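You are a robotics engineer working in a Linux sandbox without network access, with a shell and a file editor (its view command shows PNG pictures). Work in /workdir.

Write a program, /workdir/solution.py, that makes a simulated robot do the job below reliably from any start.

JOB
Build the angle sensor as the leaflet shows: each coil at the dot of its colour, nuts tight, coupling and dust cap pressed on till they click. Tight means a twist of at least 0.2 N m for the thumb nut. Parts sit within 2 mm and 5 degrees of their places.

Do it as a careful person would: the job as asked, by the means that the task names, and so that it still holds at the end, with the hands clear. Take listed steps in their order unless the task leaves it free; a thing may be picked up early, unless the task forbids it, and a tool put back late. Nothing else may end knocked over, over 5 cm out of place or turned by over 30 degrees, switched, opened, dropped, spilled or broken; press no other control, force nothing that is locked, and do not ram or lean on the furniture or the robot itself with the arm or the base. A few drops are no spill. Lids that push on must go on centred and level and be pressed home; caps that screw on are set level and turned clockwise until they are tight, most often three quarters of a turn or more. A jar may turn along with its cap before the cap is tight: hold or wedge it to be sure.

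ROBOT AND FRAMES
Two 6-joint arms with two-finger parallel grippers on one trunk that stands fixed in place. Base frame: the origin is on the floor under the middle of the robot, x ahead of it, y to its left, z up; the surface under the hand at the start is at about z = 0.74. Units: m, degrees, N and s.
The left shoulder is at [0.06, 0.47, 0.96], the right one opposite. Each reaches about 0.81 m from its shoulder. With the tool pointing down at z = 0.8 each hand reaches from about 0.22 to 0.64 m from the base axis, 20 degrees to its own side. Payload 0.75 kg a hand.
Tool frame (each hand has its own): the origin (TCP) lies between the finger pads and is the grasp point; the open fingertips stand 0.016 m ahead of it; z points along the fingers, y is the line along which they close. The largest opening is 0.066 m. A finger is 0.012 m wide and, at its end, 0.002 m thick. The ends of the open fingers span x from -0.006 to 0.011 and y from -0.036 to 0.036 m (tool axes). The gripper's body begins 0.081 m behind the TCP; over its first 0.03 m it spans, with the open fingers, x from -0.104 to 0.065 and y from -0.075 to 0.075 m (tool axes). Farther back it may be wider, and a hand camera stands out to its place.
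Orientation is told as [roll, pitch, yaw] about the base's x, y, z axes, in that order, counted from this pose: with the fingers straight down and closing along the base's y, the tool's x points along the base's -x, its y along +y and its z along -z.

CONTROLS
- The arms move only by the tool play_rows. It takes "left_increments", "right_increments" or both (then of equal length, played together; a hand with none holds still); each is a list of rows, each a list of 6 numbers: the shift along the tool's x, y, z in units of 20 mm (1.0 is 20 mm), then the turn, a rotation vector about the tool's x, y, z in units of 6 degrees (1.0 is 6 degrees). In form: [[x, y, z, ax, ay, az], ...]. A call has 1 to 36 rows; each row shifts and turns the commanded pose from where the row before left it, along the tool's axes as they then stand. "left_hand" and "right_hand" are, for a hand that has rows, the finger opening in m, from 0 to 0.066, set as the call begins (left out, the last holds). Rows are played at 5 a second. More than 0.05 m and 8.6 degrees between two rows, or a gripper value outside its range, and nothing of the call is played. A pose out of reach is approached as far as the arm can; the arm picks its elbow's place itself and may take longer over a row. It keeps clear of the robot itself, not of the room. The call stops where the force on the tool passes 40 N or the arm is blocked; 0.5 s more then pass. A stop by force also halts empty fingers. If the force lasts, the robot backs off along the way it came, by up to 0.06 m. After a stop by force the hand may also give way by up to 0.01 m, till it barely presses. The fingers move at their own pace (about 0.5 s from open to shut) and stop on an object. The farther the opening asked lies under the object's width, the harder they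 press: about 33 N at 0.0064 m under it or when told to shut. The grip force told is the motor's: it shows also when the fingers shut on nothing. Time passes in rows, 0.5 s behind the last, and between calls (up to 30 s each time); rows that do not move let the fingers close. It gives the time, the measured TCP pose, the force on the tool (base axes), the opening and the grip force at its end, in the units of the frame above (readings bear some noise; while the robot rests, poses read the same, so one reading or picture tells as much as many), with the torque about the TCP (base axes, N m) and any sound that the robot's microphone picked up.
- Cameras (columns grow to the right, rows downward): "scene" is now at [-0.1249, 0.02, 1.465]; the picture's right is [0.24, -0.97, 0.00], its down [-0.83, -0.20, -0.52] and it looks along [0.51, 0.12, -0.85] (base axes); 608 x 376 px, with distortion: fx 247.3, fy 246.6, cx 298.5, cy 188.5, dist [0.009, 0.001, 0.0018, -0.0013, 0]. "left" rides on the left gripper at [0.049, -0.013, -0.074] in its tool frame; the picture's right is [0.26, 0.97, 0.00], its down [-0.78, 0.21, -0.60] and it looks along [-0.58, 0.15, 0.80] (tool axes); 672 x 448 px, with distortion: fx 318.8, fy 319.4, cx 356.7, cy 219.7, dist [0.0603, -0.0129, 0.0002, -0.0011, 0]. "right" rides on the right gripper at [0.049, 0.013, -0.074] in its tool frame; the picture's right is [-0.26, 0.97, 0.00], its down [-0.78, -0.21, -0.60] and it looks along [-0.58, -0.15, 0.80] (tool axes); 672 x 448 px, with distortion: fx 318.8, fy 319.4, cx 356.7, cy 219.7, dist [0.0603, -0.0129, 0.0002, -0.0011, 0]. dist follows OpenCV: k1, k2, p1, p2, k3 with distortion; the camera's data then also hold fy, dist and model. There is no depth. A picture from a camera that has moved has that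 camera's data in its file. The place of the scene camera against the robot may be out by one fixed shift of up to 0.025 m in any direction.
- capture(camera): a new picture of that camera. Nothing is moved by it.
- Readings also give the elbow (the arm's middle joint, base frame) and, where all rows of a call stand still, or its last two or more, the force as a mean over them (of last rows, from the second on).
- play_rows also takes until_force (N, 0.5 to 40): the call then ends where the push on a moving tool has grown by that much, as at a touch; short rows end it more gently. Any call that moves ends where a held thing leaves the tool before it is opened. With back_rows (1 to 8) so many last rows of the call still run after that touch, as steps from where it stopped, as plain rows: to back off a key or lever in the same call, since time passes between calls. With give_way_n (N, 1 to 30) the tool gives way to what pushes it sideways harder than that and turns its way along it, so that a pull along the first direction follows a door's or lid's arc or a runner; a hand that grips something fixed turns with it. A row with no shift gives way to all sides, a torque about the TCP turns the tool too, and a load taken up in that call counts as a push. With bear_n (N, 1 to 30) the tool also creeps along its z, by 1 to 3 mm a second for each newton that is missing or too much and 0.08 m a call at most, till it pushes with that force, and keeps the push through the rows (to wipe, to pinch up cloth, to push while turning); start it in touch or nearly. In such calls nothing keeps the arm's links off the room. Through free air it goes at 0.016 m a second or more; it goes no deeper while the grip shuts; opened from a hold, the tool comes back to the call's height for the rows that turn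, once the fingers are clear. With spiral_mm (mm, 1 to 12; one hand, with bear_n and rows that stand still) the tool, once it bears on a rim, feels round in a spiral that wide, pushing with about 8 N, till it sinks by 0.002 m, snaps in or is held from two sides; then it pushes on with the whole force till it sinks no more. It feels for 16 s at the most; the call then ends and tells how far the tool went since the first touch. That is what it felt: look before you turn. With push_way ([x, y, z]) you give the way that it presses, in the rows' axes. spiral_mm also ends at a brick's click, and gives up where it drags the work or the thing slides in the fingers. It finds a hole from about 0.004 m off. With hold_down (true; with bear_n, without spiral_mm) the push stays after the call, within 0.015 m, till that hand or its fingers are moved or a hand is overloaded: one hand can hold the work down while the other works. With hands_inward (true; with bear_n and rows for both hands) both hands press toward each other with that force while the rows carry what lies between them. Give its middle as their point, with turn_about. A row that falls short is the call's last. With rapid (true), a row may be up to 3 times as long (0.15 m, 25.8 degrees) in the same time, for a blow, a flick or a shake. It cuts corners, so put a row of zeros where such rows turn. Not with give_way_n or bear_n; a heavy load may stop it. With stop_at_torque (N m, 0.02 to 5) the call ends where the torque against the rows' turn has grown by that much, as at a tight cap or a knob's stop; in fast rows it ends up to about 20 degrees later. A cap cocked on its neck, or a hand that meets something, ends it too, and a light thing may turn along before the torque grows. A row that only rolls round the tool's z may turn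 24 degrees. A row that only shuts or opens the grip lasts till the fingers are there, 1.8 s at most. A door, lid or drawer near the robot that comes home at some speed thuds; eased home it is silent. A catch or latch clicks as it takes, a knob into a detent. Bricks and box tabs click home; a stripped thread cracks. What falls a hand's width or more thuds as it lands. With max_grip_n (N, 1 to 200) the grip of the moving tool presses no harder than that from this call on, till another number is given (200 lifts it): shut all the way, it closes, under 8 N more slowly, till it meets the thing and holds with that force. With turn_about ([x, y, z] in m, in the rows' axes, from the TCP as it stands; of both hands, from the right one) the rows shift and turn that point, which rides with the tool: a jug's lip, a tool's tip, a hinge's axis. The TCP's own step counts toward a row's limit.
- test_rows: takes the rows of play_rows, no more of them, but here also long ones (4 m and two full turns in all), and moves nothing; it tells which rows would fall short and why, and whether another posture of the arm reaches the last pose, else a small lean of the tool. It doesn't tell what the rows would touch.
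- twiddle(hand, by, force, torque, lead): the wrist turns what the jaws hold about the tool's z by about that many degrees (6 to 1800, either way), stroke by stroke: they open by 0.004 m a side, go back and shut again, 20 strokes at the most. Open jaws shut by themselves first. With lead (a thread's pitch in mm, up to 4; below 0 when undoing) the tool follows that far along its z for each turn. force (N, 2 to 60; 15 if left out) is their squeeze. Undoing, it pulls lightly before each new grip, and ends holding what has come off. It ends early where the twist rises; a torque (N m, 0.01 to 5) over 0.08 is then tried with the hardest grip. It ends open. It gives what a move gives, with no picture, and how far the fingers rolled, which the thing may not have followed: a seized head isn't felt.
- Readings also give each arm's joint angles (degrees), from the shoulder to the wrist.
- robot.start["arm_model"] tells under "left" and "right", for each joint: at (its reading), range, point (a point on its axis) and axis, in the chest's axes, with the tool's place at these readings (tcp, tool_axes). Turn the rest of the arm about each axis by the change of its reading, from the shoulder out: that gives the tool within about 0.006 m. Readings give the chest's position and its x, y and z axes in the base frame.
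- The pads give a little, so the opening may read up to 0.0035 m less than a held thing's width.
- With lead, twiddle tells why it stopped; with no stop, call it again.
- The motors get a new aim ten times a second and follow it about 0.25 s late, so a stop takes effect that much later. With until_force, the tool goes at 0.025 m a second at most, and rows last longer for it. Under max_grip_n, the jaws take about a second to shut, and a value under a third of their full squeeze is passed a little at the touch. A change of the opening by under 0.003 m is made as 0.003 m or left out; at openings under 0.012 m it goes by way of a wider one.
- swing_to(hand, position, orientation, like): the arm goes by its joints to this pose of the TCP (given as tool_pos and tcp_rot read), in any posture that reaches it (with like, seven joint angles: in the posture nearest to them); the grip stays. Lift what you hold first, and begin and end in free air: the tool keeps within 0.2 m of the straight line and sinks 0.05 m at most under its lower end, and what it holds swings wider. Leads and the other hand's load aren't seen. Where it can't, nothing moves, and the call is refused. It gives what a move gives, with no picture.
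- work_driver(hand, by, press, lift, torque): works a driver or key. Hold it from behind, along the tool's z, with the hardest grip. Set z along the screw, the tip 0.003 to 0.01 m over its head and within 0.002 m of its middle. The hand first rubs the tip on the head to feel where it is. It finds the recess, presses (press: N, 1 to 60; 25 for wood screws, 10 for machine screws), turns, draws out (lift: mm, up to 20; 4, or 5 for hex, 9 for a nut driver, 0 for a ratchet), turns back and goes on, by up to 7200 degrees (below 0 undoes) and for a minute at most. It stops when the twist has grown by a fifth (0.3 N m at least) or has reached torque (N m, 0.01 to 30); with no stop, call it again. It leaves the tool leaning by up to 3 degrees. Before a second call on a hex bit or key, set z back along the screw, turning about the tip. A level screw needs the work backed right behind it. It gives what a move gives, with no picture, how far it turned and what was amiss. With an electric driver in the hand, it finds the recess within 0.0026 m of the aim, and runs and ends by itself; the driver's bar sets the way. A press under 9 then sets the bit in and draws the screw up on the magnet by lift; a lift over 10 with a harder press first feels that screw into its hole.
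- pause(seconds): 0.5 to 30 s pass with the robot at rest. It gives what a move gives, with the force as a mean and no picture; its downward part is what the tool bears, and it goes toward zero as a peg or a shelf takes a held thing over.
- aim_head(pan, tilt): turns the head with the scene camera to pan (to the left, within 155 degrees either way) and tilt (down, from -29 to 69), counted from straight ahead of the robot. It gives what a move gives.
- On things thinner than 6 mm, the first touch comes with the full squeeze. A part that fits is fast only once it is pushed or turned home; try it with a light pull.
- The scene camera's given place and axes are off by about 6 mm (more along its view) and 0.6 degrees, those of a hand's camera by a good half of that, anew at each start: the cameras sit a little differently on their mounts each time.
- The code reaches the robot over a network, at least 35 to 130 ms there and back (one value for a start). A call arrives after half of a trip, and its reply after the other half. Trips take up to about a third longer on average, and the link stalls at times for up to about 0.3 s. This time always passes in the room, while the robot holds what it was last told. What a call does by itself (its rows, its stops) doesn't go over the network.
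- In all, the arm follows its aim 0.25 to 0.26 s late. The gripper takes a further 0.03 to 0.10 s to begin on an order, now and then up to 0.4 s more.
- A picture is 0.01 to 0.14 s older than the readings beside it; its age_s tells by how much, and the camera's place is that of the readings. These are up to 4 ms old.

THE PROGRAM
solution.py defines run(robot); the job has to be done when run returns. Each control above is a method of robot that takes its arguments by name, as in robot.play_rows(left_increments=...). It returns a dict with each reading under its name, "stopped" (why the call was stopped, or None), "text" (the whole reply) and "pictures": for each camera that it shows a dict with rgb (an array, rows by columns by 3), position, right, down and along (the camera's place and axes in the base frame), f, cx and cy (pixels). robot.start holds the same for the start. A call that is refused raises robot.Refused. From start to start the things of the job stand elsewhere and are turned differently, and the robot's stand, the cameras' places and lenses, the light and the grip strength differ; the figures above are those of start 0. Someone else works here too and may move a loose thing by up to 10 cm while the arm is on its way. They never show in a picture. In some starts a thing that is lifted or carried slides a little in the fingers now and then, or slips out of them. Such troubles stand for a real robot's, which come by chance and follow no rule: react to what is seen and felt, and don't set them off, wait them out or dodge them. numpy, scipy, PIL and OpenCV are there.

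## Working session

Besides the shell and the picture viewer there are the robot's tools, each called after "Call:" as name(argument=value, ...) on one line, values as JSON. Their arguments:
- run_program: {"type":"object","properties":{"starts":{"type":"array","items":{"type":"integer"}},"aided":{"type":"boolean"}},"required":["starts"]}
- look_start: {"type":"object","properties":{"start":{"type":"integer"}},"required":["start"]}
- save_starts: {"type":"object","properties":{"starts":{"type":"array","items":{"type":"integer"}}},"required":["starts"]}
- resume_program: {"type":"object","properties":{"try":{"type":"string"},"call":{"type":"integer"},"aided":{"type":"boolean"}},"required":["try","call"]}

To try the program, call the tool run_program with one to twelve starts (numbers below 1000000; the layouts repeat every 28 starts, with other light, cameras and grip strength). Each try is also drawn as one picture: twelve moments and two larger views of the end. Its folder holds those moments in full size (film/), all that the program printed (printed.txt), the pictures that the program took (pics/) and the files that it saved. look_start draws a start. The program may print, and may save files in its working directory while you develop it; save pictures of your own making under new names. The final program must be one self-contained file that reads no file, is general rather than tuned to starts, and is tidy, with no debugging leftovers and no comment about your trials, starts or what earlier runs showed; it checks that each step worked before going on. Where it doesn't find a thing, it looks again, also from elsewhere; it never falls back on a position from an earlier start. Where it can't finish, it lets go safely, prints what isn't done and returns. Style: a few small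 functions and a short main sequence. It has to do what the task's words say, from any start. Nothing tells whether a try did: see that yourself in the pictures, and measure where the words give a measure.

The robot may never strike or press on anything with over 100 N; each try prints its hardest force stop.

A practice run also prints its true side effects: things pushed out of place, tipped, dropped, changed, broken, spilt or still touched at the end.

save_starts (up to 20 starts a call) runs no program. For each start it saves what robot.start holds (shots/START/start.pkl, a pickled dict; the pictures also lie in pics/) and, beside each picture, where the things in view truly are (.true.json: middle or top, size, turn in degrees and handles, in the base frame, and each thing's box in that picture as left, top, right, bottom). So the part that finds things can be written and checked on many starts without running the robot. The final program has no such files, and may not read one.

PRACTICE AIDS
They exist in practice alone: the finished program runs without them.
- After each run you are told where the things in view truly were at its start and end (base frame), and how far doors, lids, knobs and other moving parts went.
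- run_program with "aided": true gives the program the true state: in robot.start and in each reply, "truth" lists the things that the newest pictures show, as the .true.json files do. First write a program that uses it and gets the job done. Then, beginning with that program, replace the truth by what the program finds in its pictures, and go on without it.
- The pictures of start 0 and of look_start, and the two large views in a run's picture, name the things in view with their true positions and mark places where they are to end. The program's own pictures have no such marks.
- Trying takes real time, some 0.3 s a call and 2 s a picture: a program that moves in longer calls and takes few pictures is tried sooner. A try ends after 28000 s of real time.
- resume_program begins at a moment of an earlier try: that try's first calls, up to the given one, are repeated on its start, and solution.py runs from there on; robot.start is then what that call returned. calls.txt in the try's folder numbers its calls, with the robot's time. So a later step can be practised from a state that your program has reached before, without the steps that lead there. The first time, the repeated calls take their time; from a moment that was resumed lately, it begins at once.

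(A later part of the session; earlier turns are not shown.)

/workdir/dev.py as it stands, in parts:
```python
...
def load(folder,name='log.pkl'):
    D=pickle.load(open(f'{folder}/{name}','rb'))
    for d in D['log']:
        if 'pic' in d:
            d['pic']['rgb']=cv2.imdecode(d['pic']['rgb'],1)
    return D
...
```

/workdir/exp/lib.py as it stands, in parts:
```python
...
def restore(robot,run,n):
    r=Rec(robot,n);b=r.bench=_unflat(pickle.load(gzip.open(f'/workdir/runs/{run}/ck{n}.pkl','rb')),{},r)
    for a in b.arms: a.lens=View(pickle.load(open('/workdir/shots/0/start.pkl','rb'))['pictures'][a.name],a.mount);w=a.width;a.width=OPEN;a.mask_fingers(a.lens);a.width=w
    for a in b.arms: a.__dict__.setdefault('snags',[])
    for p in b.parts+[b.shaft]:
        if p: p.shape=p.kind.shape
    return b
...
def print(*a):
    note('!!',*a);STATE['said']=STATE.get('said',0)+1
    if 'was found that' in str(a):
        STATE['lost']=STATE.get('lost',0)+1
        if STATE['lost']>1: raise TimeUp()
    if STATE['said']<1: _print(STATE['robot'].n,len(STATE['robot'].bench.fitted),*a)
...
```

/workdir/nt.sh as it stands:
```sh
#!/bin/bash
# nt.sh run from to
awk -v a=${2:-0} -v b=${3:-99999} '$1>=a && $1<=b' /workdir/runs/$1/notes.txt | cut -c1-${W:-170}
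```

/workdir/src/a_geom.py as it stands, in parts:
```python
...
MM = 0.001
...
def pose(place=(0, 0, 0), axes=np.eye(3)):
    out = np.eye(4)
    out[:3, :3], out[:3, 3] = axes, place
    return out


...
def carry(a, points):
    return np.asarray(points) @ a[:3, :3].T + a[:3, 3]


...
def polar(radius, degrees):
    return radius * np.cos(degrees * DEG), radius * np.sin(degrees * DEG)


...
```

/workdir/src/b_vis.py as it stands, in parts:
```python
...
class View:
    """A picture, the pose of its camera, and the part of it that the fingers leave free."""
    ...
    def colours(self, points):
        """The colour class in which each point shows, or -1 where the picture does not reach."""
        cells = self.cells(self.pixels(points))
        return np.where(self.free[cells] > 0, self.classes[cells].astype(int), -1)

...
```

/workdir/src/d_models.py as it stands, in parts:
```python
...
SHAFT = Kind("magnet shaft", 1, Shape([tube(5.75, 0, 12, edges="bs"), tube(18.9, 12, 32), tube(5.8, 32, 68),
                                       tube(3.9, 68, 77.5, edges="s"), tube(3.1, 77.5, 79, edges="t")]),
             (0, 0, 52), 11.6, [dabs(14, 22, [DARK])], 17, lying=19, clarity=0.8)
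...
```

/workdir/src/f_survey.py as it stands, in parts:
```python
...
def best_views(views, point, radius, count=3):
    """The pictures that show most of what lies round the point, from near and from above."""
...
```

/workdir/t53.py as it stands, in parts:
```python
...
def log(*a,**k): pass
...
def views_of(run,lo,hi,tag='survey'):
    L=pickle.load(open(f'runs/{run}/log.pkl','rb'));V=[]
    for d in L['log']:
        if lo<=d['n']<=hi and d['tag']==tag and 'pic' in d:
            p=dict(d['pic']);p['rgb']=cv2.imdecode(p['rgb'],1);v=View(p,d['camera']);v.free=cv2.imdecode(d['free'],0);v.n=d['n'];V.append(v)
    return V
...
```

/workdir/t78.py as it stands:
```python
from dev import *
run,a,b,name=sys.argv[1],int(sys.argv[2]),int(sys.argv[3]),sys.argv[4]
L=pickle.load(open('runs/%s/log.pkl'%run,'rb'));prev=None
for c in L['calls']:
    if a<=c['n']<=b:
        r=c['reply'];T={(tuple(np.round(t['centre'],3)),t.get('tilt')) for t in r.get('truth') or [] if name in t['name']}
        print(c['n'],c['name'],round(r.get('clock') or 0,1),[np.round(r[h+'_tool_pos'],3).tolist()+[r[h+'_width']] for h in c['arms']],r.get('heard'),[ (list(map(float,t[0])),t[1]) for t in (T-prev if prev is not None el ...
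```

View /workdir/v/a.png

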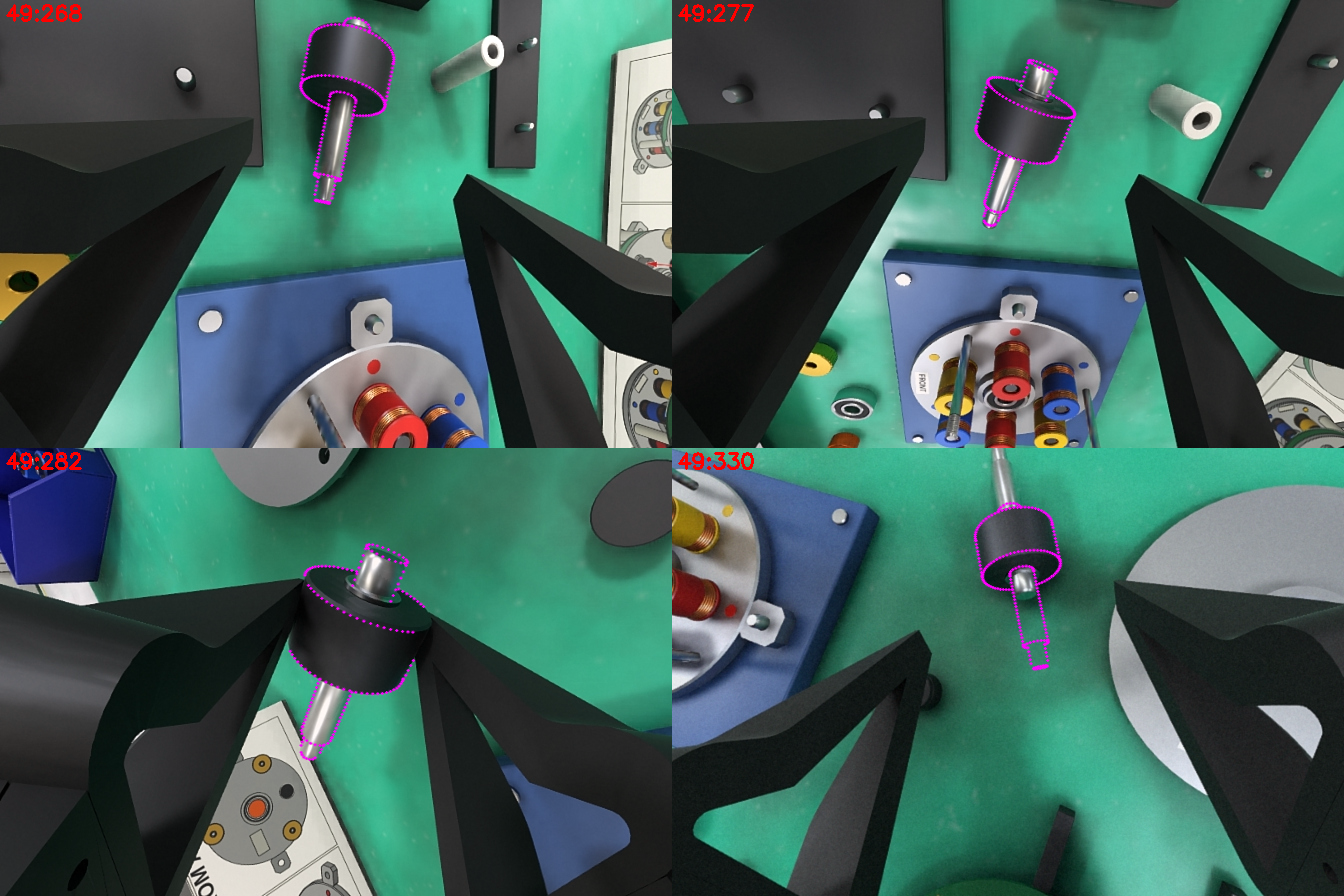

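```bash
cd /workdir && cat > t89.py <<'E'
from t53 import *
import re
stem=np.array([np.r_[polar(2,137.5*k),z] for k,z in enumerate(np.linspace(46,74,20))])*MM
out=[]
for run in sorted(glob.glob('runs/075_*')+glob.glob('runs/071_*')+glob.glob('runs/074_*')):
    run=run[5:];L=pickle.load(open(f'runs/{run}/log.pkl','rb'))
    for d in L['log']:
        if d['tag']=='loose' and d['kind']=='magnet shaft' and 'pic' in d:
            p=dict(d['pic']);p['rgb']=cv2.imdecode(p['rgb'],1);v=View(p,d['camera']);v.free=cv2.imdecode(d['free'],0)
            c=v.colours(carry(d['fit'][0],stem));print(run,d['n'],'close',round(d['fit'][1],2),'up' if d['fit'][0][2,2]>.7 else 'lying',np.bincount(c+1,minlength=10))
    cks=sorted(int(re.findall(r'ck(\d+)',f)[0]) for f in glob.glob(f'runs/{run}/ck*.pkl'))
    if cks:
        b=restore(R,run,cks[0]);V=views_of(run,0,cks[0])
        for p in b.parts:
            if p.kind is SHAFT:
                c=np.concatenate([v.colours(carry(p.pose,stem)) for v in best_views(V,p.middle,.021)]);print(run,'survey','up' if p.pose[2,2]>.7 else 'lying',np.bincount(c+1,minlength=10))
E
python t89.py | sort -k5,5 -k3,3 | cut -c1-100
```

```text
071_start141 survey lying [ 0  0  2  0  1 57  0  0  0  0]
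075_start146 survey lying [ 0  0  6  0  1 53  0  0  0  0]
071_start127 survey up [ 0  0 25  5  1 29  0  0  0  0]
071_start131 survey up [ 0  0 31  4  0  5  0  0  0  0]
071_start133 survey up [ 0  0 41  0  0 19  0  0  0  0]
071_start134 survey up [ 0  0 26  7  3 24  0  0  0  0]
071_start135 survey up [ 0  1 27  0 19 13  0  0  0  0]
071_start136 survey up [ 0  0 15  3  4 38  0  0  0  0]
071_start137 survey up [0 0 2 3 5 4 0 3 3 0]
071_start138 survey up [ 0  0 22  2 15 21  0  0  0  0]
071_start142 survey up [ 0  0 19  0  0  1  0  0  0  0]
075_start143 survey up [ 0  1 16  7 27  9  0  0  0  0]
075_start144 survey up [ 0  0 20  1 14 25  0  0  0  0]
075_start145 survey up [ 0  0 33  0  0  7  0  0  0  0]
075_start147 survey up [ 0  0  9  3  7 41  0  0  0  0]
075_start148 survey up [ 0  0 36 11  1 12  0  0  0  0]
075_start151 survey up [ 0  0  1  8  5 46  0  0  0  0]
075_start152 survey up [ 0  4 41  0  0 15  0  0  0  0]
075_start154 survey up [ 0  0 56  0  0  4  0  0  0  0]
075_start155 survey up [ 0  0 25  1  0 34  0  0  0  0]
075_start161 survey up [ 0  0 53  2  0  5  0  0  0  0]
071_start139 survey up [ 4  0 47  5  0  4  0  0  0  0]
075_start149 survey lying [ 8  0  0  0  2 50  0  0  0  0]
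071_start140 survey up [ 8  1 38  3  2  8  0  0  0  0]
071_start141 274 close 0.56 lying [ 0  0  0  0  0 20  0  0  0  0]
074_start141 109 close 0.47 lying [ 0  0  0  0  0 20  0  0  0  0]
074_start141 136 close 0.5 lying [ 0  0  0  0  0 20  0  0  0  0]
074_start141 154 close 0.77 lying [ 0  0  0  0  6 14  0  0  0  0]
074_start141 175 close 0.51 lying [ 0  0  0  0  0 20  0  0  0  0]
074_start141 195 close 0.57 lying [ 0  0  0  0  0 20  0  0  0  0]
074_start141 219 close 0.34 lying [ 0  0 17  0  0  3  0  0  0  0]
074_start141 236 close 0.41 lying [ 8  0 12  0  0  0  0  0  0  0]
074_start141 89 close 0.49 lying [ 0  0  0  0  0 20  0  0  0  0]
075_start146 267 close 0.72 lying [ 0  0  0  0  0 20  0  0  0  0]
075_start146 284 close 0.55 lying [ 0  0  0  0  2 18  0  0  0  0]
075_start149 268 close 0.75 lying [ 0  0  0  0  8 12  0  0  0  0]
075_start149 277 close 0.7 lying [ 0  0  0  0  0 20  0  0  0  0]
075_start149 330 close 0.53 lying [ 0  0 20  0  0  0  0  0  0  0]
075_start149 339 close 0.55 lying [ 0  0 20  0  0  0  0  0  0  0]
075_start149 349 close 0.55 lying [ 0  0 20  0  0  0  0  0  0  0]
075_start149 358 close 0.57 lying [ 0  0 20  0  0  0  0  0  0  0]
075_start149 367 close 0.55 lying [ 0  0 20  0  0  0  0  0  0  0]
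075_start149 376 close 0.55 lying [ 0  0 20  0  0  0  0  0  0  0]
075_start149 385 close 0.57 lying [ 0  0 20  0  0  0  0  0  0  0]
071_start127 311 close 0.81 up [ 0  0 14  2  0  4  0  0  0  0]
071_start131 279 close 0.88 up [ 0  0 16  1  0  3  0  0  0  0]
071_start133 274 close 0.96 up [ 0  0 14  0  3  3  0  0  0  0]
071_start134 276 close 0.9 up [0 0 7 9 2 2 0 0 0 0]
071_start135 329 close 0.46 up [ 0  0 11  3  5  1  0  0  0  0]
071_start136 316 close 0.96 up [0 0 9 0 5 6 0 0 0 0]
071_start137 271 close 0.92 up [ 0  0 12  1  2  5  0  0  0  0]
071_start138 307 close 0.8 up [ 0  0 11  0  6  3  0  0  0  0]
071_start139 307 close 0.97 up [ 0  0 20  0  0  0  0  0  0  0]
071_start140 278 close 0.87 up [ 0  0 13  0  0  7  0  0  0  0]
071_start142 294 close 1.02 up [ 0  0 18  0  0  2  0  0  0  0]
071_start142 296 close 0.99 up [ 0  0 18  1  0  1  0  0  0  0]
075_start143 310 close 0.9 up [0 0 6 6 7 1 0 0 0 0]
075_start144 271 close 0.99 up [ 0  0 13  1  1  5  0  0  0  0]
075_start145 272 close 0.9 up [ 0  0 17  0  0  3  0  0  0  0]
075_start147 410 close 0.22 up [ 0  0 13  3  0  4  0  0  0  0]
075_start147 416 close 0.42 up [ 0  0 10  0  0 10  0  0  0  0]
075_start148 261 close 0.81 up [ 0  0 11  2  0  7  0  0  0  0]
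075_start151 276 close 0.87 up [ 0  0 15  0  2  3  0  0  0  0]
075_start152 274 close 0.92 up [ 0  4 11  1  1  3  0  0  0  0]
075_start154 266 close 0.82 up [ 0  0 16  1  2  1  0  0  0  0]
075_start155 403 close 0.91 up [ 0  0 16  0  0  4  0  0  0  0]
075_start161 322 close 0.85 up [ 0  0 14  0  0  6  0  0  0  0]
```

```bash
cd /workdir && python - <<'E'
import pickle,numpy as np
L=pickle.load(open('runs/075_start149/log.pkl','rb'))
for c in L['calls']:
    if 267<=c['n']<=274 and c['name']=='play_rows':
        r=c['reply'];print(c['n'],r['left_joint angles'],np.round(np.degrees(c['arms']['left']['goal']),1),r['left_ft_force'],r['stopped'],[k for k in r if len(k)>25])
E
./nt.sh 075_start147 280 350 | grep -v travel; python t78.py 075_start147 280 345 coil | cut -c1-200 | head -70
```

```text
267 [64.3, 36.4, 0.0, 96.4, -44.4, 74.4, -19.5] [ 64.3  36.2  96.8 -44.4  74.2 -19.6] [1.2, -0.9, 2.0] None ["left joints allow a turn about the tool's z of"]
269 [63.7, 40.8, 0.0, 96.4, -46.1, 72.9, -17.2] [ 63.5  41.   96.  -46.1  72.9 -16.8] [-1.6, 2.2, 2.3] None ["left joints allow a turn about the tool's z of"]
270 [63.7, 40.9, 0.0, 96.4, -46.2, 72.9, -17.0] [ 63.5  41.   96.  -46.1  72.9 -16.8] [-2.7, 4.4, 2.7] None ["left joints allow a turn about the tool's z of"]
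271 [63.5, 41.2, 0.0, 96.1, -46.1, 73.1, -16.7] [ 63.5  41.   96.  -46.1  72.9 -16.8] [-3.6, 4.8, 3.2] None ["left joints allow a turn about the tool's z of"]
272 [63.5, 41.0, 0.0, 95.9, -45.9, 72.9, -16.7] [ 63.5  41.   96.  -46.1  72.9 -16.8] [-0.3, -0.7, -4.1] None ["left joints allow a turn about the tool's z of"]
273 [63.1, 42.8, 0.0, 95.9, -47.2, 70.3, -15.5] [ 62.7  43.2  96.5 -47.1  70.4 -15.5] [-2.5, -0.1, 9.2] None ["left joints allow a turn about the tool's z of"]
274 [63.1, 42.8, 0.0, 95.7, -47.1, 70.3, -15.7] [ 63.1  42.8  95.9 -47.2  70.3 -15.5] [-1.3, 3.8, 0.9] None ["left joints allow a turn about the tool's z of"]
281 sensor 0.68 1133 [-0.2,-0.0,0.0,0.1,-0.1,0.2]
281 SEATED? 0.74 119 [0.0,0.1,-0.2,0.1,-0.1,-0.0] free 0.75 119 [0.2,-0.2,-0.5,-0.1,-0.2,-0.0] true [-0.1,0.1,-0.0] 0
281 ===== 5 red coil t 436 cpu 44 rss [280,170]
281 route red coil 1 left 6.58 45.0 1.74 4.8447604
281 route red coil 2 left 5.55 50.0 1.33 1.485009
283 loose 0.67 0 [-0.4,1.4,1.0,-0.1,1.2,0.6]
290 gripped 28.8 [0.0,-3.3,-0.6] q3 106.43
291 !! Trying again: the fingers did not close on the red coil
293 route red coil 1 left 6.19 45.0 1.35 4.8447604
293 route red coil 2 left 5.18 45.0 1.35 1.1055758
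295 loose 0.66 0 [0.1,0.3,-0.4,-0.0,0.1,0.2]
302 gripped 28.8 [-0.4,-3.5,0.0] q3 107.91
303 !! Trying again: the fingers did not close on the red coil
305 route red coil 1 left 6.23 45.0 1.38 4.8447604
305 route red coil 2 left 5.22 45.0 1.38 1.1055758
307 loose 0.66 0 [0.0,-0.2,-0.3,-0.0,-0.1,0.1]
314 gripped 28.8 [0.3,-3.0,1.5] q3 107.73
315 !! Trying again: the fingers did not close on the red coil
317 route red coil 1 left 6.29 45.0 1.45 4.8447604
317 route red coil 2 left 5.28 45.0 1.45 1.1055758
319 loose 0.65 0 [0.0,0.1,-0.2,-0.0,0.1,0.2]
326 gripped 28.8 [-0.8,-3.4,0.6] q3 107.85
327 !! Trying again: the fingers did not close on the red coil
329 route red coil 1 left 6.31 45.0 1.47 4.8447604
329 route red coil 2 left 5.3 45.0 1.47 1.1055758
331 loose 0.66 0 [0.4,-0.1,0.0,-0.0,-0.0,-0.2]
338 gripped 28.8 [0.4,-3.2,1.3] q3 107.78
339 !! Trying again: the fingers did not close on the red coil
341 route red coil 1 left 6.31 45.0 1.47 4.8447604
341 route red coil 2 left 5.3 45.0 1.47 1.1055758
343 loose 0.65 0 [-0.3,0.2,0.5,-0.0,0.0,0.1]
349 gripped 25.7 [-2.2,-1.9,2.1] q3 108.25
280 play_rows 435.7 [[0.478, -0.021, 0.848, 0.0654]] None [([0.577, 0.315, 0.753], 0), ([0.52, -0.01, 0.773], 0), ([0.555, -0.07, 0.773], 0), ([0.485, -0.03, 0.773], 0), ([0.555, -0.03, 0.773], 0), ([
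281 capture 0 [] None []
282 play_rows 442.3 [[0.422, 0.146, 0.814, 0.0654]] None []
283 capture 0 [] None []
284 play_rows 443.7 [[0.427, 0.149, 0.783, 0.0316]] None []
285 play_rows 444.6 [[0.43, 0.148, 0.783, 0.0316]] None []
286 play_rows 446.0 [[0.436, 0.147, 0.767, 0.031]] None []
287 play_rows 446.7 [[0.436, 0.147, 0.767, 0.031]] None []
288 play_rows 447.5 [[0.437, 0.146, 0.765, 0.0316]] None []
289 play_rows 448.2 [[0.437, 0.146, 0.764, 0.0322]] None []
290 play_rows 453.8 [[0.437, 0.145, 0.765, 0.0288]] None []
291 play_rows 455.1 [[0.439, 0.146, 0.766, 0.0316]] None []
292 play_rows 456.0 [[0.439, 0.146, 0.766, 0.0316]] None []
293 play_rows 459.2 [[0.439, 0.146, 0.896, 0.0316]] None []
294 play_rows 462.4 [[0.421, 0.149, 0.813, 0.0657]] None []
295 capture 0 [] None []
296 play_rows 464.0 [[0.428, 0.147, 0.782, 0.0316]] None []
297 play_rows 464.7 [[0.428, 0.147, 0.783, 0.0316]] None []
298 play_rows 466.2 [[0.436, 0.145, 0.766, 0.0316]] None []
299 play_rows 466.9 [[0.437, 0.145, 0.765, 0.0319]] None []
300 play_rows 467.7 [[0.437, 0.145, 0.765, 0.0322]] None []
301 play_rows 468.5 [[0.436, 0.146, 0.765, 0.0325]] None []
302 play_rows 474.0 [[0.436, 0.144, 0.765, 0.0288]] None []
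303 play_rows 474.8 [[0.436, 0.145, 0.765, 0.0322]] None []
304 play_rows 475.8 [[0.436, 0.145, 0.765, 0.0322]] None []
305 play_rows 479.0 [[0.436, 0.148, 0.895, 0.0319]] None []
306 play_rows 482.1 [[0.42, 0.147, 0.813, 0.0657]] None []
307 capture 0 [] None []
308 play_rows 483.7 [[0.427, 0.149, 0.781, 0.0319]] None []
309 play_rows 484.4 [[0.429, 0.147, 0.782, 0.0319]] None []
310 play_rows 485.8 [[0.436, 0.145, 0.765, 0.0319]] None []
311 play_rows 486.6 [[0.436, 0.145, 0.765, 0.0319]] None []
312 play_rows 487.3 [[0.438, 0.145, 0.765, 0.0319]] None []
313 play_rows 488.1 [[0.438, 0.146, 0.766, 0.0325]] None []
314 play_rows 493.6 [[0.437, 0.144, 0.766, 0.0288]] None []
315 play_rows 494.4 [[0.437, 0.145, 0.766, 0.0319]] None []
316 play_rows 495.4 [[0.437, 0.145, 0.766, 0.0319]] None []
317 play_rows 498.5 [[0.436, 0.148, 0.896, 0.0319]] None []
318 play_rows 501.6 [[0.42, 0.147, 0.812, 0.0657]] None []
319 capture 0 [] None []
320 play_rows 503.0 [[0.428, 0.148, 0.781, 0.0319]] None []
321 play_rows 503.9 [[0.428, 0.147, 0.783, 0.0319]] None []
322 play_rows 505.3 [[0.435, 0.146, 0.766, 0.0319]] None []
323 play_rows 506.0 [[0.436, 0.145, 0.764, 0.0319]] None []
324 play_rows 506.9 [[0.436, 0.145, 0.764, 0.0325]] None []
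325 play_rows 507.7 [[0.436, 0.145, 0.764, 0.0325]] None []
326 play_rows 513.2 [[0.436, 0.143, 0.765, 0.0288]] None []
327 play_rows 514.5 [[0.437, 0.145, 0.765, 0.0319]] None []
328 play_rows 515.5 [[0.437, 0.145, 0.766, 0.0319]] None []
329 play_rows 518.6 [[0.439, 0.149, 0.896, 0.0319]] None []
330 play_rows 521.7 [[0.42, 0.147, 0.813, 0.0657]] None []
331 capture 0 [] None []
332 play_rows 523.3 [[0.427, 0.149, 0.782, 0.0319]] None []
333 play_rows 524.0 [[0.429, 0.146, 0.782, 0.0319]] None []
334 play_rows 525.4 [[0.436, 0.145, 0.764, 0.0319]] None []
335 play_rows 526.2 [[0.438, 0.145, 0.765, 0.0319]] None []
336 play_rows 526.9 [[0.438, 0.145, 0.765, 0.0322]] None []
337 play_rows 527.7 [[0.438, 0.145, 0.765, 0.0322]] None []
338 play_rows 533.2 [[0.437, 0.144, 0.766, 0.0288]] None []
339 play_rows 534.0 [[0.438, 0.145, 0.765, 0.0319]] None []
340 play_rows 535.0 [[0.438, 0.145, 0.765, 0.0322]] None []
341 play_rows 538.2 [[0.436, 0.147, 0.895, 0.0319]] None []
342 play_rows 541.2 [[0.421, 0.148, 0.813, 0.0657]] None []
343 capture 0 [] None []
344 play_rows 542.6 [[0.428, 0.147, 0.782, 0.0319]] None []
345 play_rows 543.4 [[0.43, 0.147, 0.784, 0.0319]] None []
```

```bash
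cd /workdir && python show.py s1 075_start147 283 343 410 416 075_start151 127 075_start146 216 2>&1 | tail -3; ./nt.sh 075_start147 349 385 | grep -v travel;  ./nt.sh 075_start147 408 425 | grep -v travel; ./nt.sh 075_start151 120 145 | grep -v travel; ./nt.sh 075_start146 212 232 | grep -v travel
```

```text
    n=int(a.rstrip('r'));D=[d for d in L['log'] if d['n']==n];d0=[d for d in D if 'pic' in d][0]
                                                                 ~~~~~~~~~~~~~~~~~~~~~~~~~~~~^^^
IndexError: list index out of range
349 gripped 25.7 [-2.2,-1.9,2.1] q3 108.25
351 held 0.71 112 [-3.7,0.1,3.5,-0.2,-8.2,0.3]
353 held 0.74 111 [0.1,-0.0,-0.3,-0.2,0.3,0.3]
358 route red coil 1 right 0.23 10.0 0.05 0.17777047
361 loose 0.73 0 [1.2,-3.5,-1.3,-0.6,-0.2,0.3]
366 gripped 23.2 [0.1,-0.3,-0.9] q3 69.43
368 held 0.61 109 [0.6,0.2,2.0,0.2,0.4,-0.1]
371 held 0.67 105 [0.1,0.1,-0.4,0.2,-0.7,-0.1]
371 sensor 0.65 720 [-0.3,-0.1,-0.1,-0.2,-0.2,0.1]
371   true-mine [-0.1,-1.1,1.0] tilt 1 0.8
374  peck 0 [-0.4,0.7] -0.0 dz -4.6
375 lower [0.2,-0.2,2.9]
376 lower [0.9,0.4,-0.7]
377 held 0.76 55 [0.1,-0.0,-0.5,-0.0,-0.3,0.0]
377 sensor 0.59 570 [-0.7,0.1,0.2,-0.1,-0.0,-0.1]
377   true-mine [-0.5,-0.4,0.5] tilt 0 0.3
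382 sensor 0.68 1134 [-0.5,0.0,-0.2,-0.2,-0.2,-0.0]
382 SEATED? 0.74 115 [0.1,0.1,-0.1,-0.2,0.1,-0.0] free 0.76 116 [0.3,0.2,-0.9,-0.1,1.1,132.0] true [0.6,-0.1,0.1] 0
382 ===== 6 blue coil t 602 cpu 59 rss [280,205]
382 route blue coil 1 left 1.99 30.0 0.35 1.6402551
385 loose 0.77 0 [1.2,-2.0,-3.0,-1.5,0.4,0.4]
408 sensor 0.63 1183 [-0.3,0.1,0.0,0.0,-0.1,0.1]
408 SEATED? 0.69 121 [-0.2,-0.1,0.0,0.1,-0.1,0.0] free 0.73 121 [0.3,-0.9,-0.4,-0.8,-0.6,23.9] true [-0.0,-0.1,0.0] 0
408 ===== 7 magnet shaft t 640 cpu 60 rss [280,205]
408 route magnet shaft 1 left 2.27 35.0 0.55 1.7149948
410 loose 0.22 0 [0.5,0.3,-0.7,-0.1,0.5,0.8]
414 found magnet shaft 0.92 [319.1,246.0,779.6] 0
414 route magnet shaft 1 left 2.27 35.0 0.55 1.7149948
416 loose 0.42 0 [-0.0,0.3,0.3,-0.5,-0.0,-0.5]
420 gripped 10.9 [0.6,-0.3,-1.2] q3 133.07
422 held 0.75 177 [-0.0,-0.1,-0.7,-0.1,0.2,0.1]
425 held 0.6 176 [0.2,-0.1,-0.2,0.1,0.1,-0.1]
425 sensor 0.6 698 [-0.6,0.1,0.2,0.0,-0.1,0.1]
425   true-mine [0.1,0.1,-0.6] tilt 0 0.1
120 press 35 [-0.0,1.6,1.1]  l 0.24 0
125 sensor 0.73 794 [-0.4,-0.4,-0.1,0.0,0.1,-0.1]
125 SEATED? 0.77 167 [-0.1,-0.2,-0.2,-0.0,-0.0,-0.0] free 0.83 166 [-0.6,0.4,-1.7,1.6,2.1,0.0] true [0.4,0.4,0.1] 0
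125 ===== 1 yellow coil t 221 cpu 22 rss [310,241]
125 route yellow coil 1 left 0.1 5.0 0.01 0.08509083
128 loose 0.83 0 [0.3,0.1,-0.2,1.1,0.3,0.3]
131 gripped 0.0 [-2.5,0.9,-1.5] q3 146.14
132 !! Trying again: the fingers did not close on the yellow coil
134 route yellow coil 1 left 0.1 5.0 0.01 0.08509083
136 loose 0.06 0 [-0.8,6.1,-0.9,1.5,3.0,0.3]
142 found yellow coil 0.82 [233.5,299.3,752.0] 0
142 route yellow coil 1 left 0.1 5.0 0.01 0.08509083
144 loose 0.8 0 [0.3,0.1,-0.1,0.2,0.5,0.3]
213 sensor 0.77 1101 [0.0,-0.1,0.2,0.1,-0.3,0.0]
213 SEATED? 0.8 113 [0.0,-0.0,-0.1,-0.1,-0.0,0.0] free 0.8 113 [0.2,-0.3,-0.6,-0.4,-0.2,0.0] true [-0.4,0.3,0.0] 0
213 ===== 5 red coil t 323 cpu 32 rss [341,247]
213 route red coil 1 left 3.74 40.0 1.63 2.1070163
213 route red coil 1 left 3.74 40.0 1.63 2.1070163
215 loose 0.74 0 [0.5,-0.4,-0.9,-2.5,-0.0,0.2]
220 STOP stopped in row 4 (left hand): the force on the tool passed its limit at 42 N (the readings are from after the 
220 !! Trying again: something is in the way of the fingers
222 route red coil 1 left 4.57 45.0 1.63 2.9467442
222 route red coil 1 left 4.57 45.0 1.63 2.9467442
224 loose 0.73 0 [2.0,-0.4,-0.1,-0.3,-0.0,-1.9]
227 gripped 23.2 [1.1,-0.6,0.0] q3 117.02
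229 held 0.7 110 [-0.8,0.0,0.9,-0.2,-1.4,0.4]
232 held 0.8 108 [0.4,0.1,-0.9,-0.0,1.2,-0.0]
232 sensor 0.74 820 [0.2,0.3,0.8,0.1,-0.2,0.0]
232   true-mine [0.1,0.3,0.2] tilt 179 1.2
```

```bash
cd /workdir && python show.py s1 075_start147 283 351 410 416 075_start146 215 224
```

```text
(no output)
```

View /workdir/v/a.png

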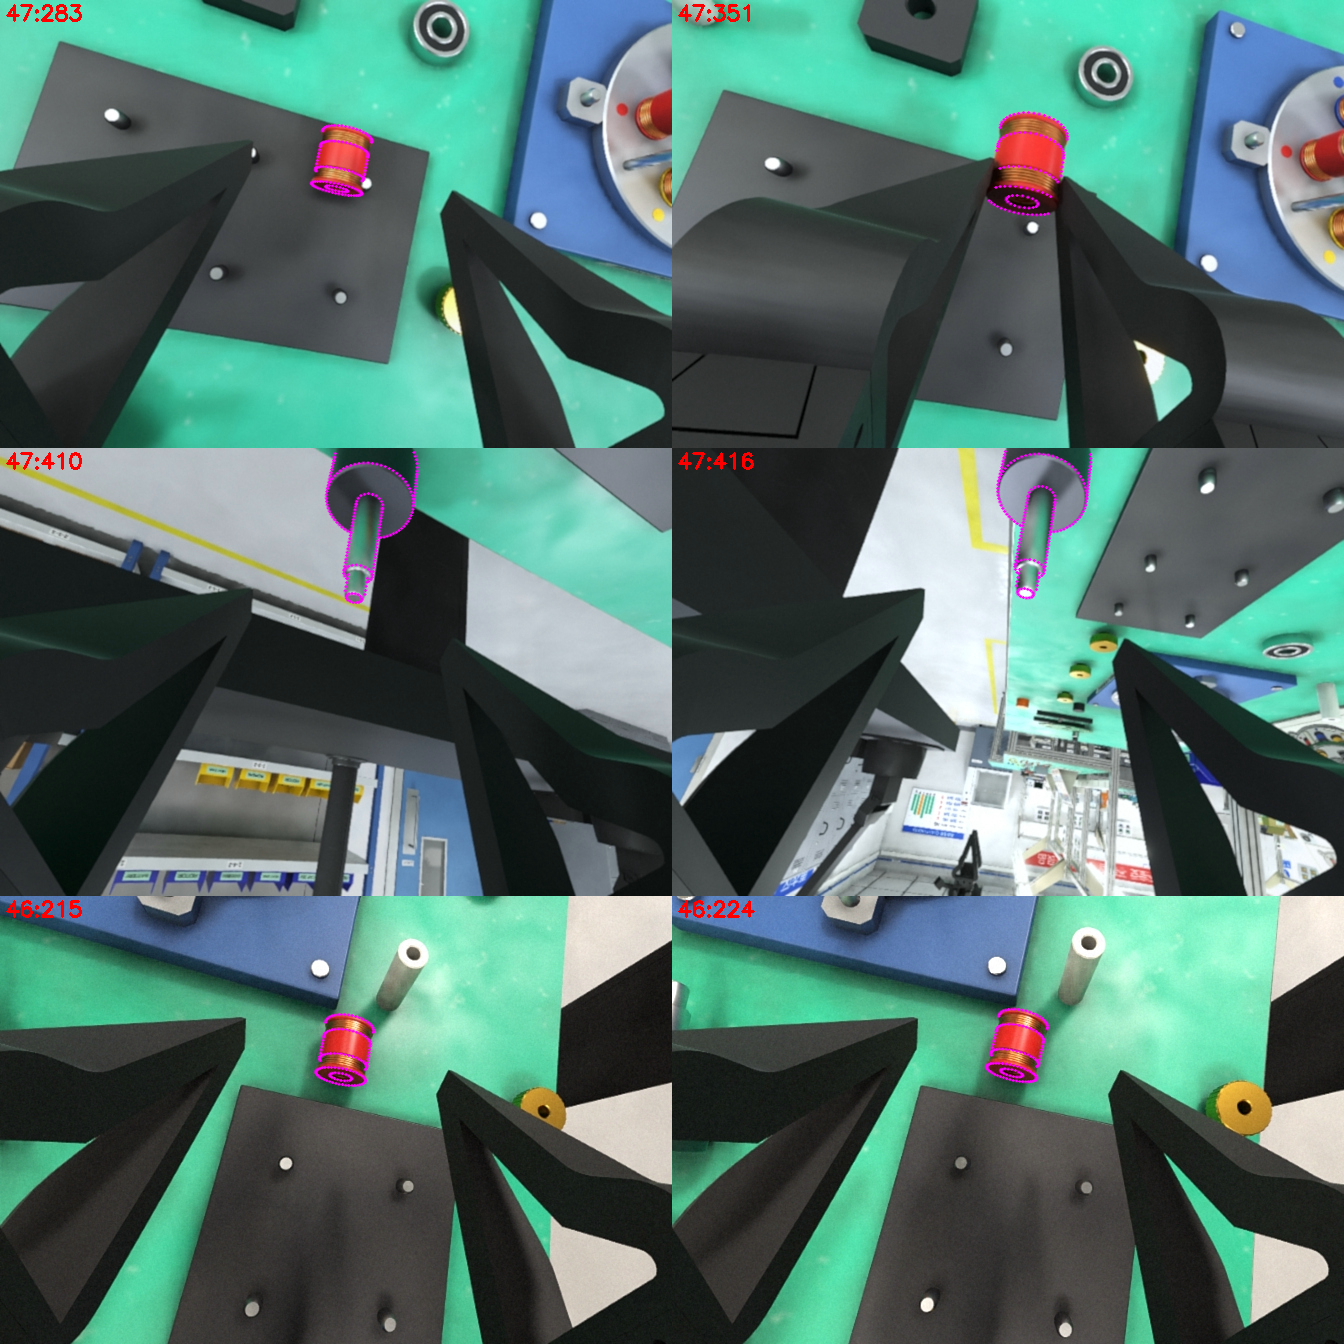

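```bash
cd /workdir && W=130 ./nt.sh 075_start146 615 900 | grep -v -E "travel|held|sensor|true-mine" | head -190
```

```text
617  peck 0 [-0.9,-0.5] 0.0 dz 1.1
618  peck 0 [1.5,0.5] 0.0 dz 1.5
619  peck 0 [-0.2,-0.3] 0.0 dz 0.5
620  stroke 112 [-0.5,0.2,5.6] tq 0.09 (0.824,98.0,0)
628  peck 1 [-0.4,0.2] 0.0 dz -0.8
629  peck 1 [-0.4,0.2] 0.0 dz -0.8
630  peck 1 [-0.4,0.0] 0.0 dz -0.8
631  peck 1 [-0.8,0.2] 0.0 dz -0.8
632  stroke 112 [-0.5,0.4,4.6] tq 0.15 (0.824,99.0,0)
637   back [-1.2,0.4,3.1] (0.824,99.0,0)
639  stroke 256 [0.3,0.3,2.6] tq 0.12 (0.823,-45.0,0)
640   back [1.9,1.0,3.0] (0.823,-45.0,0)
643  stroke 400 [-1.3,-0.6,-0.2] tq 0.04 (0.823,168.0,0)
644   back [-1.1,-0.7,2.5] (0.823,168.0,0)
646  stroke 544 [0.1,0.2,2.4] tq 0.11 (0.823,26.0,0)
647   back [-0.4,0.0,1.8] (0.823,25.0,0)
649  stroke 688 [-0.6,-0.0,1.8] tq 0.09 (0.822,-117.0,0)
650   back [-0.2,0.0,1.6] (0.822,-117.0,0)
652  stroke 832 [-0.9,-0.4,1.4] tq 0.01 (0.822,100.0,0)
653   back [-0.5,0.2,1.7] (0.822,100.0,0)
655  stroke 976 [-0.7,-0.4,1.5] tq 0.09 (0.821,-45.0,0)
656   back [0.7,1.2,1.1] (0.821,-45.0,0)
658  stroke 1120 [-1.3,-1.0,0.9] tq 0.05 (0.821,169.0,0)
659   back [0.8,-0.8,0.6] (0.821,169.0,0)
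661  stroke 1264 [-1.2,-0.9,0.3] tq 0.07 (0.821,26.0,0)
662   back [-0.4,-0.8,-0.5] (0.821,26.0,0)
664  stroke 1408 [-0.7,0.1,-0.9] tq 0.03 (0.82,-117.0,0)
665   back [0.1,0.6,-0.9] (0.82,-117.0,0)
667  stroke 1552 [-1.1,-0.7,-1.1] tq 0.05 (0.82,100.0,0)
668   back [-0.4,0.0,-1.2] (0.82,100.0,0)
670  stroke 1696 [-1.0,-0.4,-1.3] tq 0.04 (0.819,-44.0,0)
671   back [0.3,0.0,-1.5] (0.819,-44.0,0)
673  stroke 1840 [-1.3,-1.2,-1.3] tq 0.05 (0.819,172.0,0)
674   back [0.4,0.5,-1.5] (0.819,171.0,0)
676  stroke 1944 [-0.8,-1.4,-1.3] tq 0.01 (0.819,68.0,0)
677  stroke 1956 [-1.2,-1.4,-1.2] tq 0.05 (0.819,56.0,0)
678  stroke 1968 [-1.2,-1.3,-1.4] tq 0.17 (0.819,44.0,0)
679  stroke 1980 [-1.6,-1.1,-1.5] tq 0.11 (0.819,32.0,0)
680  stroke 1984 [-1.7,-1.1,-1.5] tq 0.05 (0.819,28.0,0)
681   back [-0.1,0.7,-1.4] (0.819,28.0,0)
683  stroke 1996 [0.4,-0.0,-1.0] tq 0.06 (0.819,17.0,0)
684  stroke 2008 [0.1,-0.2,-1.2] tq 0.09 (0.819,5.0,0)
685  stroke 2020 [0.1,-0.1,-1.3] tq 0.14 (0.818,-6.0,0)
686  stroke 2032 [-0.2,-0.1,-1.2] tq 0.16 (0.818,-17.0,0)
687  stroke 2044 [-0.1,-0.7,-1.0] tq 0.28 (0.818,-26.0,0)
688  stroke 2056 [0.4,-1.4,-1.1] tq 0.42 (0.818,-34.0,0)
689  stroke 2068 [0.5,-2.3,-1.0] tq 0.29 (0.818,-41.0,0)
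690  stroke 2080 [0.7,-5.2,-0.9] tq 0.22 (0.818,-41.0,0)
691  stroke 2092 [-0.9,-8.2,-0.7] tq -0.06 (0.818,-41.0,0)
692  stroke 2104 [-6.1,-15.8,2.4] tq -0.03 (0.818,-41.0,0)
693 !! Trying again: the part slipped out of the fingers
703 found thumb nut 0.38 [518.6,26.0,760.1] 21
703 route thumb nut 1 right 7.77 40.0 5.59 2.1843324
703 route thumb nut 1 right 7.77 40.0 5.59 2.1843324
705 loose 0.06 0 [-4.3,-3.0,-2.9,-0.3,1.7,0.8]
714 found thumb nut 0.43 [736.1,213.4,749.2] 23
714 route thumb nut 1 left 0.64 15.0 0.33 0.31094572
716 loose 0.72 0 [-1.1,-0.8,-0.4,-1.8,2.0,-0.0]
719 gripped 0.0 [-0.7,0.9,-2.2] q3 50.0
720 !! Trying again: the fingers did not close on the thumb nut
722 route thumb nut 1 left 0.57 15.0 0.26 0.31094572
724 loose 0.05 0 [-0.2,-2.5,0.5,0.7,0.2,0.0]
731 found thumb nut 0.79 [366.0,35.4,746.3] 2
731 route thumb nut 1 left 0.41 10.0 0.08 0.33144748
734 loose 0.74 0 [0.3,-0.3,0.3,-2.3,-0.2,0.1]
741 gripped 24.8 [-0.5,-1.1,-1.0] q3 79.63
743 arc [-32.0,92.0]
751  peck 0 [1.6,-1.1] 0.0 dz 7.4
752  peck 0 [0.9,-0.3] 0.0 dz 7.2
753  peck 0 [0.4,0.3] 0.0 dz 7.1
754  stroke 92 [4.0,4.2,12.8] tq 0.05 (0.818,-41.0,0)
763  peck 1 [-0.5,-1.6] 0.0 dz 7.4
764  peck 1 [-0.7,-0.1] 0.0 dz 7.4
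765  peck 1 [-0.5,-0.0] 0.0 dz 7.3
766  peck 1 [-0.2,-0.1] 0.0 dz 7.3
767  stroke 92 [3.7,7.5,13.2] tq 0.06 (0.818,-41.0,0)
772   back [0.5,4.6,-3.2] (0.818,-41.0,0)
777  stroke 216 [0.4,0.4,1.2] tq 0.44 (0.818,-55.0,0)
778   back [-0.3,0.9,-0.9] (0.818,-55.0,0)
781  stroke 340 [-0.4,-0.6,1.3] tq 0.48 (0.818,-56.0,0)
782   back [0.0,-0.9,0.3] (0.818,-56.0,0)
784  stroke 464 [0.0,1.0,0.4] tq 0.44 (0.818,-56.0,0)
785   back [1.4,1.1,0.9] (0.818,-56.0,0)
787 !! Trying again: the part slipped out of the fingers
796 found thumb nut 0.48 [515.3,24.7,761.3] 17
796 route thumb nut 1 right 2.86 35.0 1.1 1.7639397
799 loose 0.08 0 [3.6,-2.2,-0.4,-2.6,2.5,-1.8]
807 found thumb nut 0.33 [519.9,22.3,761.8] 26
807 route thumb nut 1 right 4.75 35.0 2.99 1.7639397
807 route thumb nut 2 right 4.04 0.0 0.92 0.19318503
809 loose 0.07 0 [-0.9,4.7,-0.3,3.3,-0.8,1.5]
819 found thumb nut 0.82 [464.0,80.8,818.2] 1
819 route thumb nut 1 left 0.45 10.0 0.12 0.33144748
822 loose 0.74 0 [-0.3,1.3,0.9,1.9,1.4,0.0]
828 gripped 24.2 [1.1,-2.1,3.2] q3 64.23
831 arc [-44.0,100.0]
839  peck 0 [1.0,0.2] 0.0 dz 7.8
840  peck 0 [0.7,0.1] 0.0 dz 7.8
841  peck 0 [0.5,0.2] 0.0 dz 7.8
842  peck 0 [0.4,0.1] 0.0 dz 7.7
843  stroke 100 [-0.6,1.2,13.6] tq 0.06 (0.818,-56.0,0)
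852  peck 1 [-0.3,0.9] 0.0 dz 7.1
853  peck 1 [-0.2,0.8] 0.0 dz 7.1
854  peck 1 [-0.2,0.9] 0.0 dz 7.1
855  peck 1 [-0.2,0.8] 0.0 dz 7.0
856  stroke 100 [4.5,5.2,13.0] tq 0.03 (0.818,-56.0,0)
861   back [-1.8,-0.5,2.7] (0.818,-56.0,0)
865  stroke 244 [2.2,3.6,1.2] tq 0.34 (0.818,-57.0,0)
866   back [-1.8,-0.4,-1.6] (0.818,-57.0,0)
872 !! Trying again: the nut came off its rod
883 found thumb nut 0.79 [487.4,50.8,818.3] 2
883 route thumb nut 1 left 0.56 15.0 0.25 0.31094572
885 loose 0.73 0 [-0.2,1.7,1.0,2.1,1.6,-0.1]
889 gripped 24.5 [-0.4,0.2,-1.0] q3 57.14
898   back [0.6,0.7,2.4] (0.818,-57.0,0)
900  stroke 256 [0.5,0.9,2.8] tq 0.32 (0.818,-58.0,0)
```

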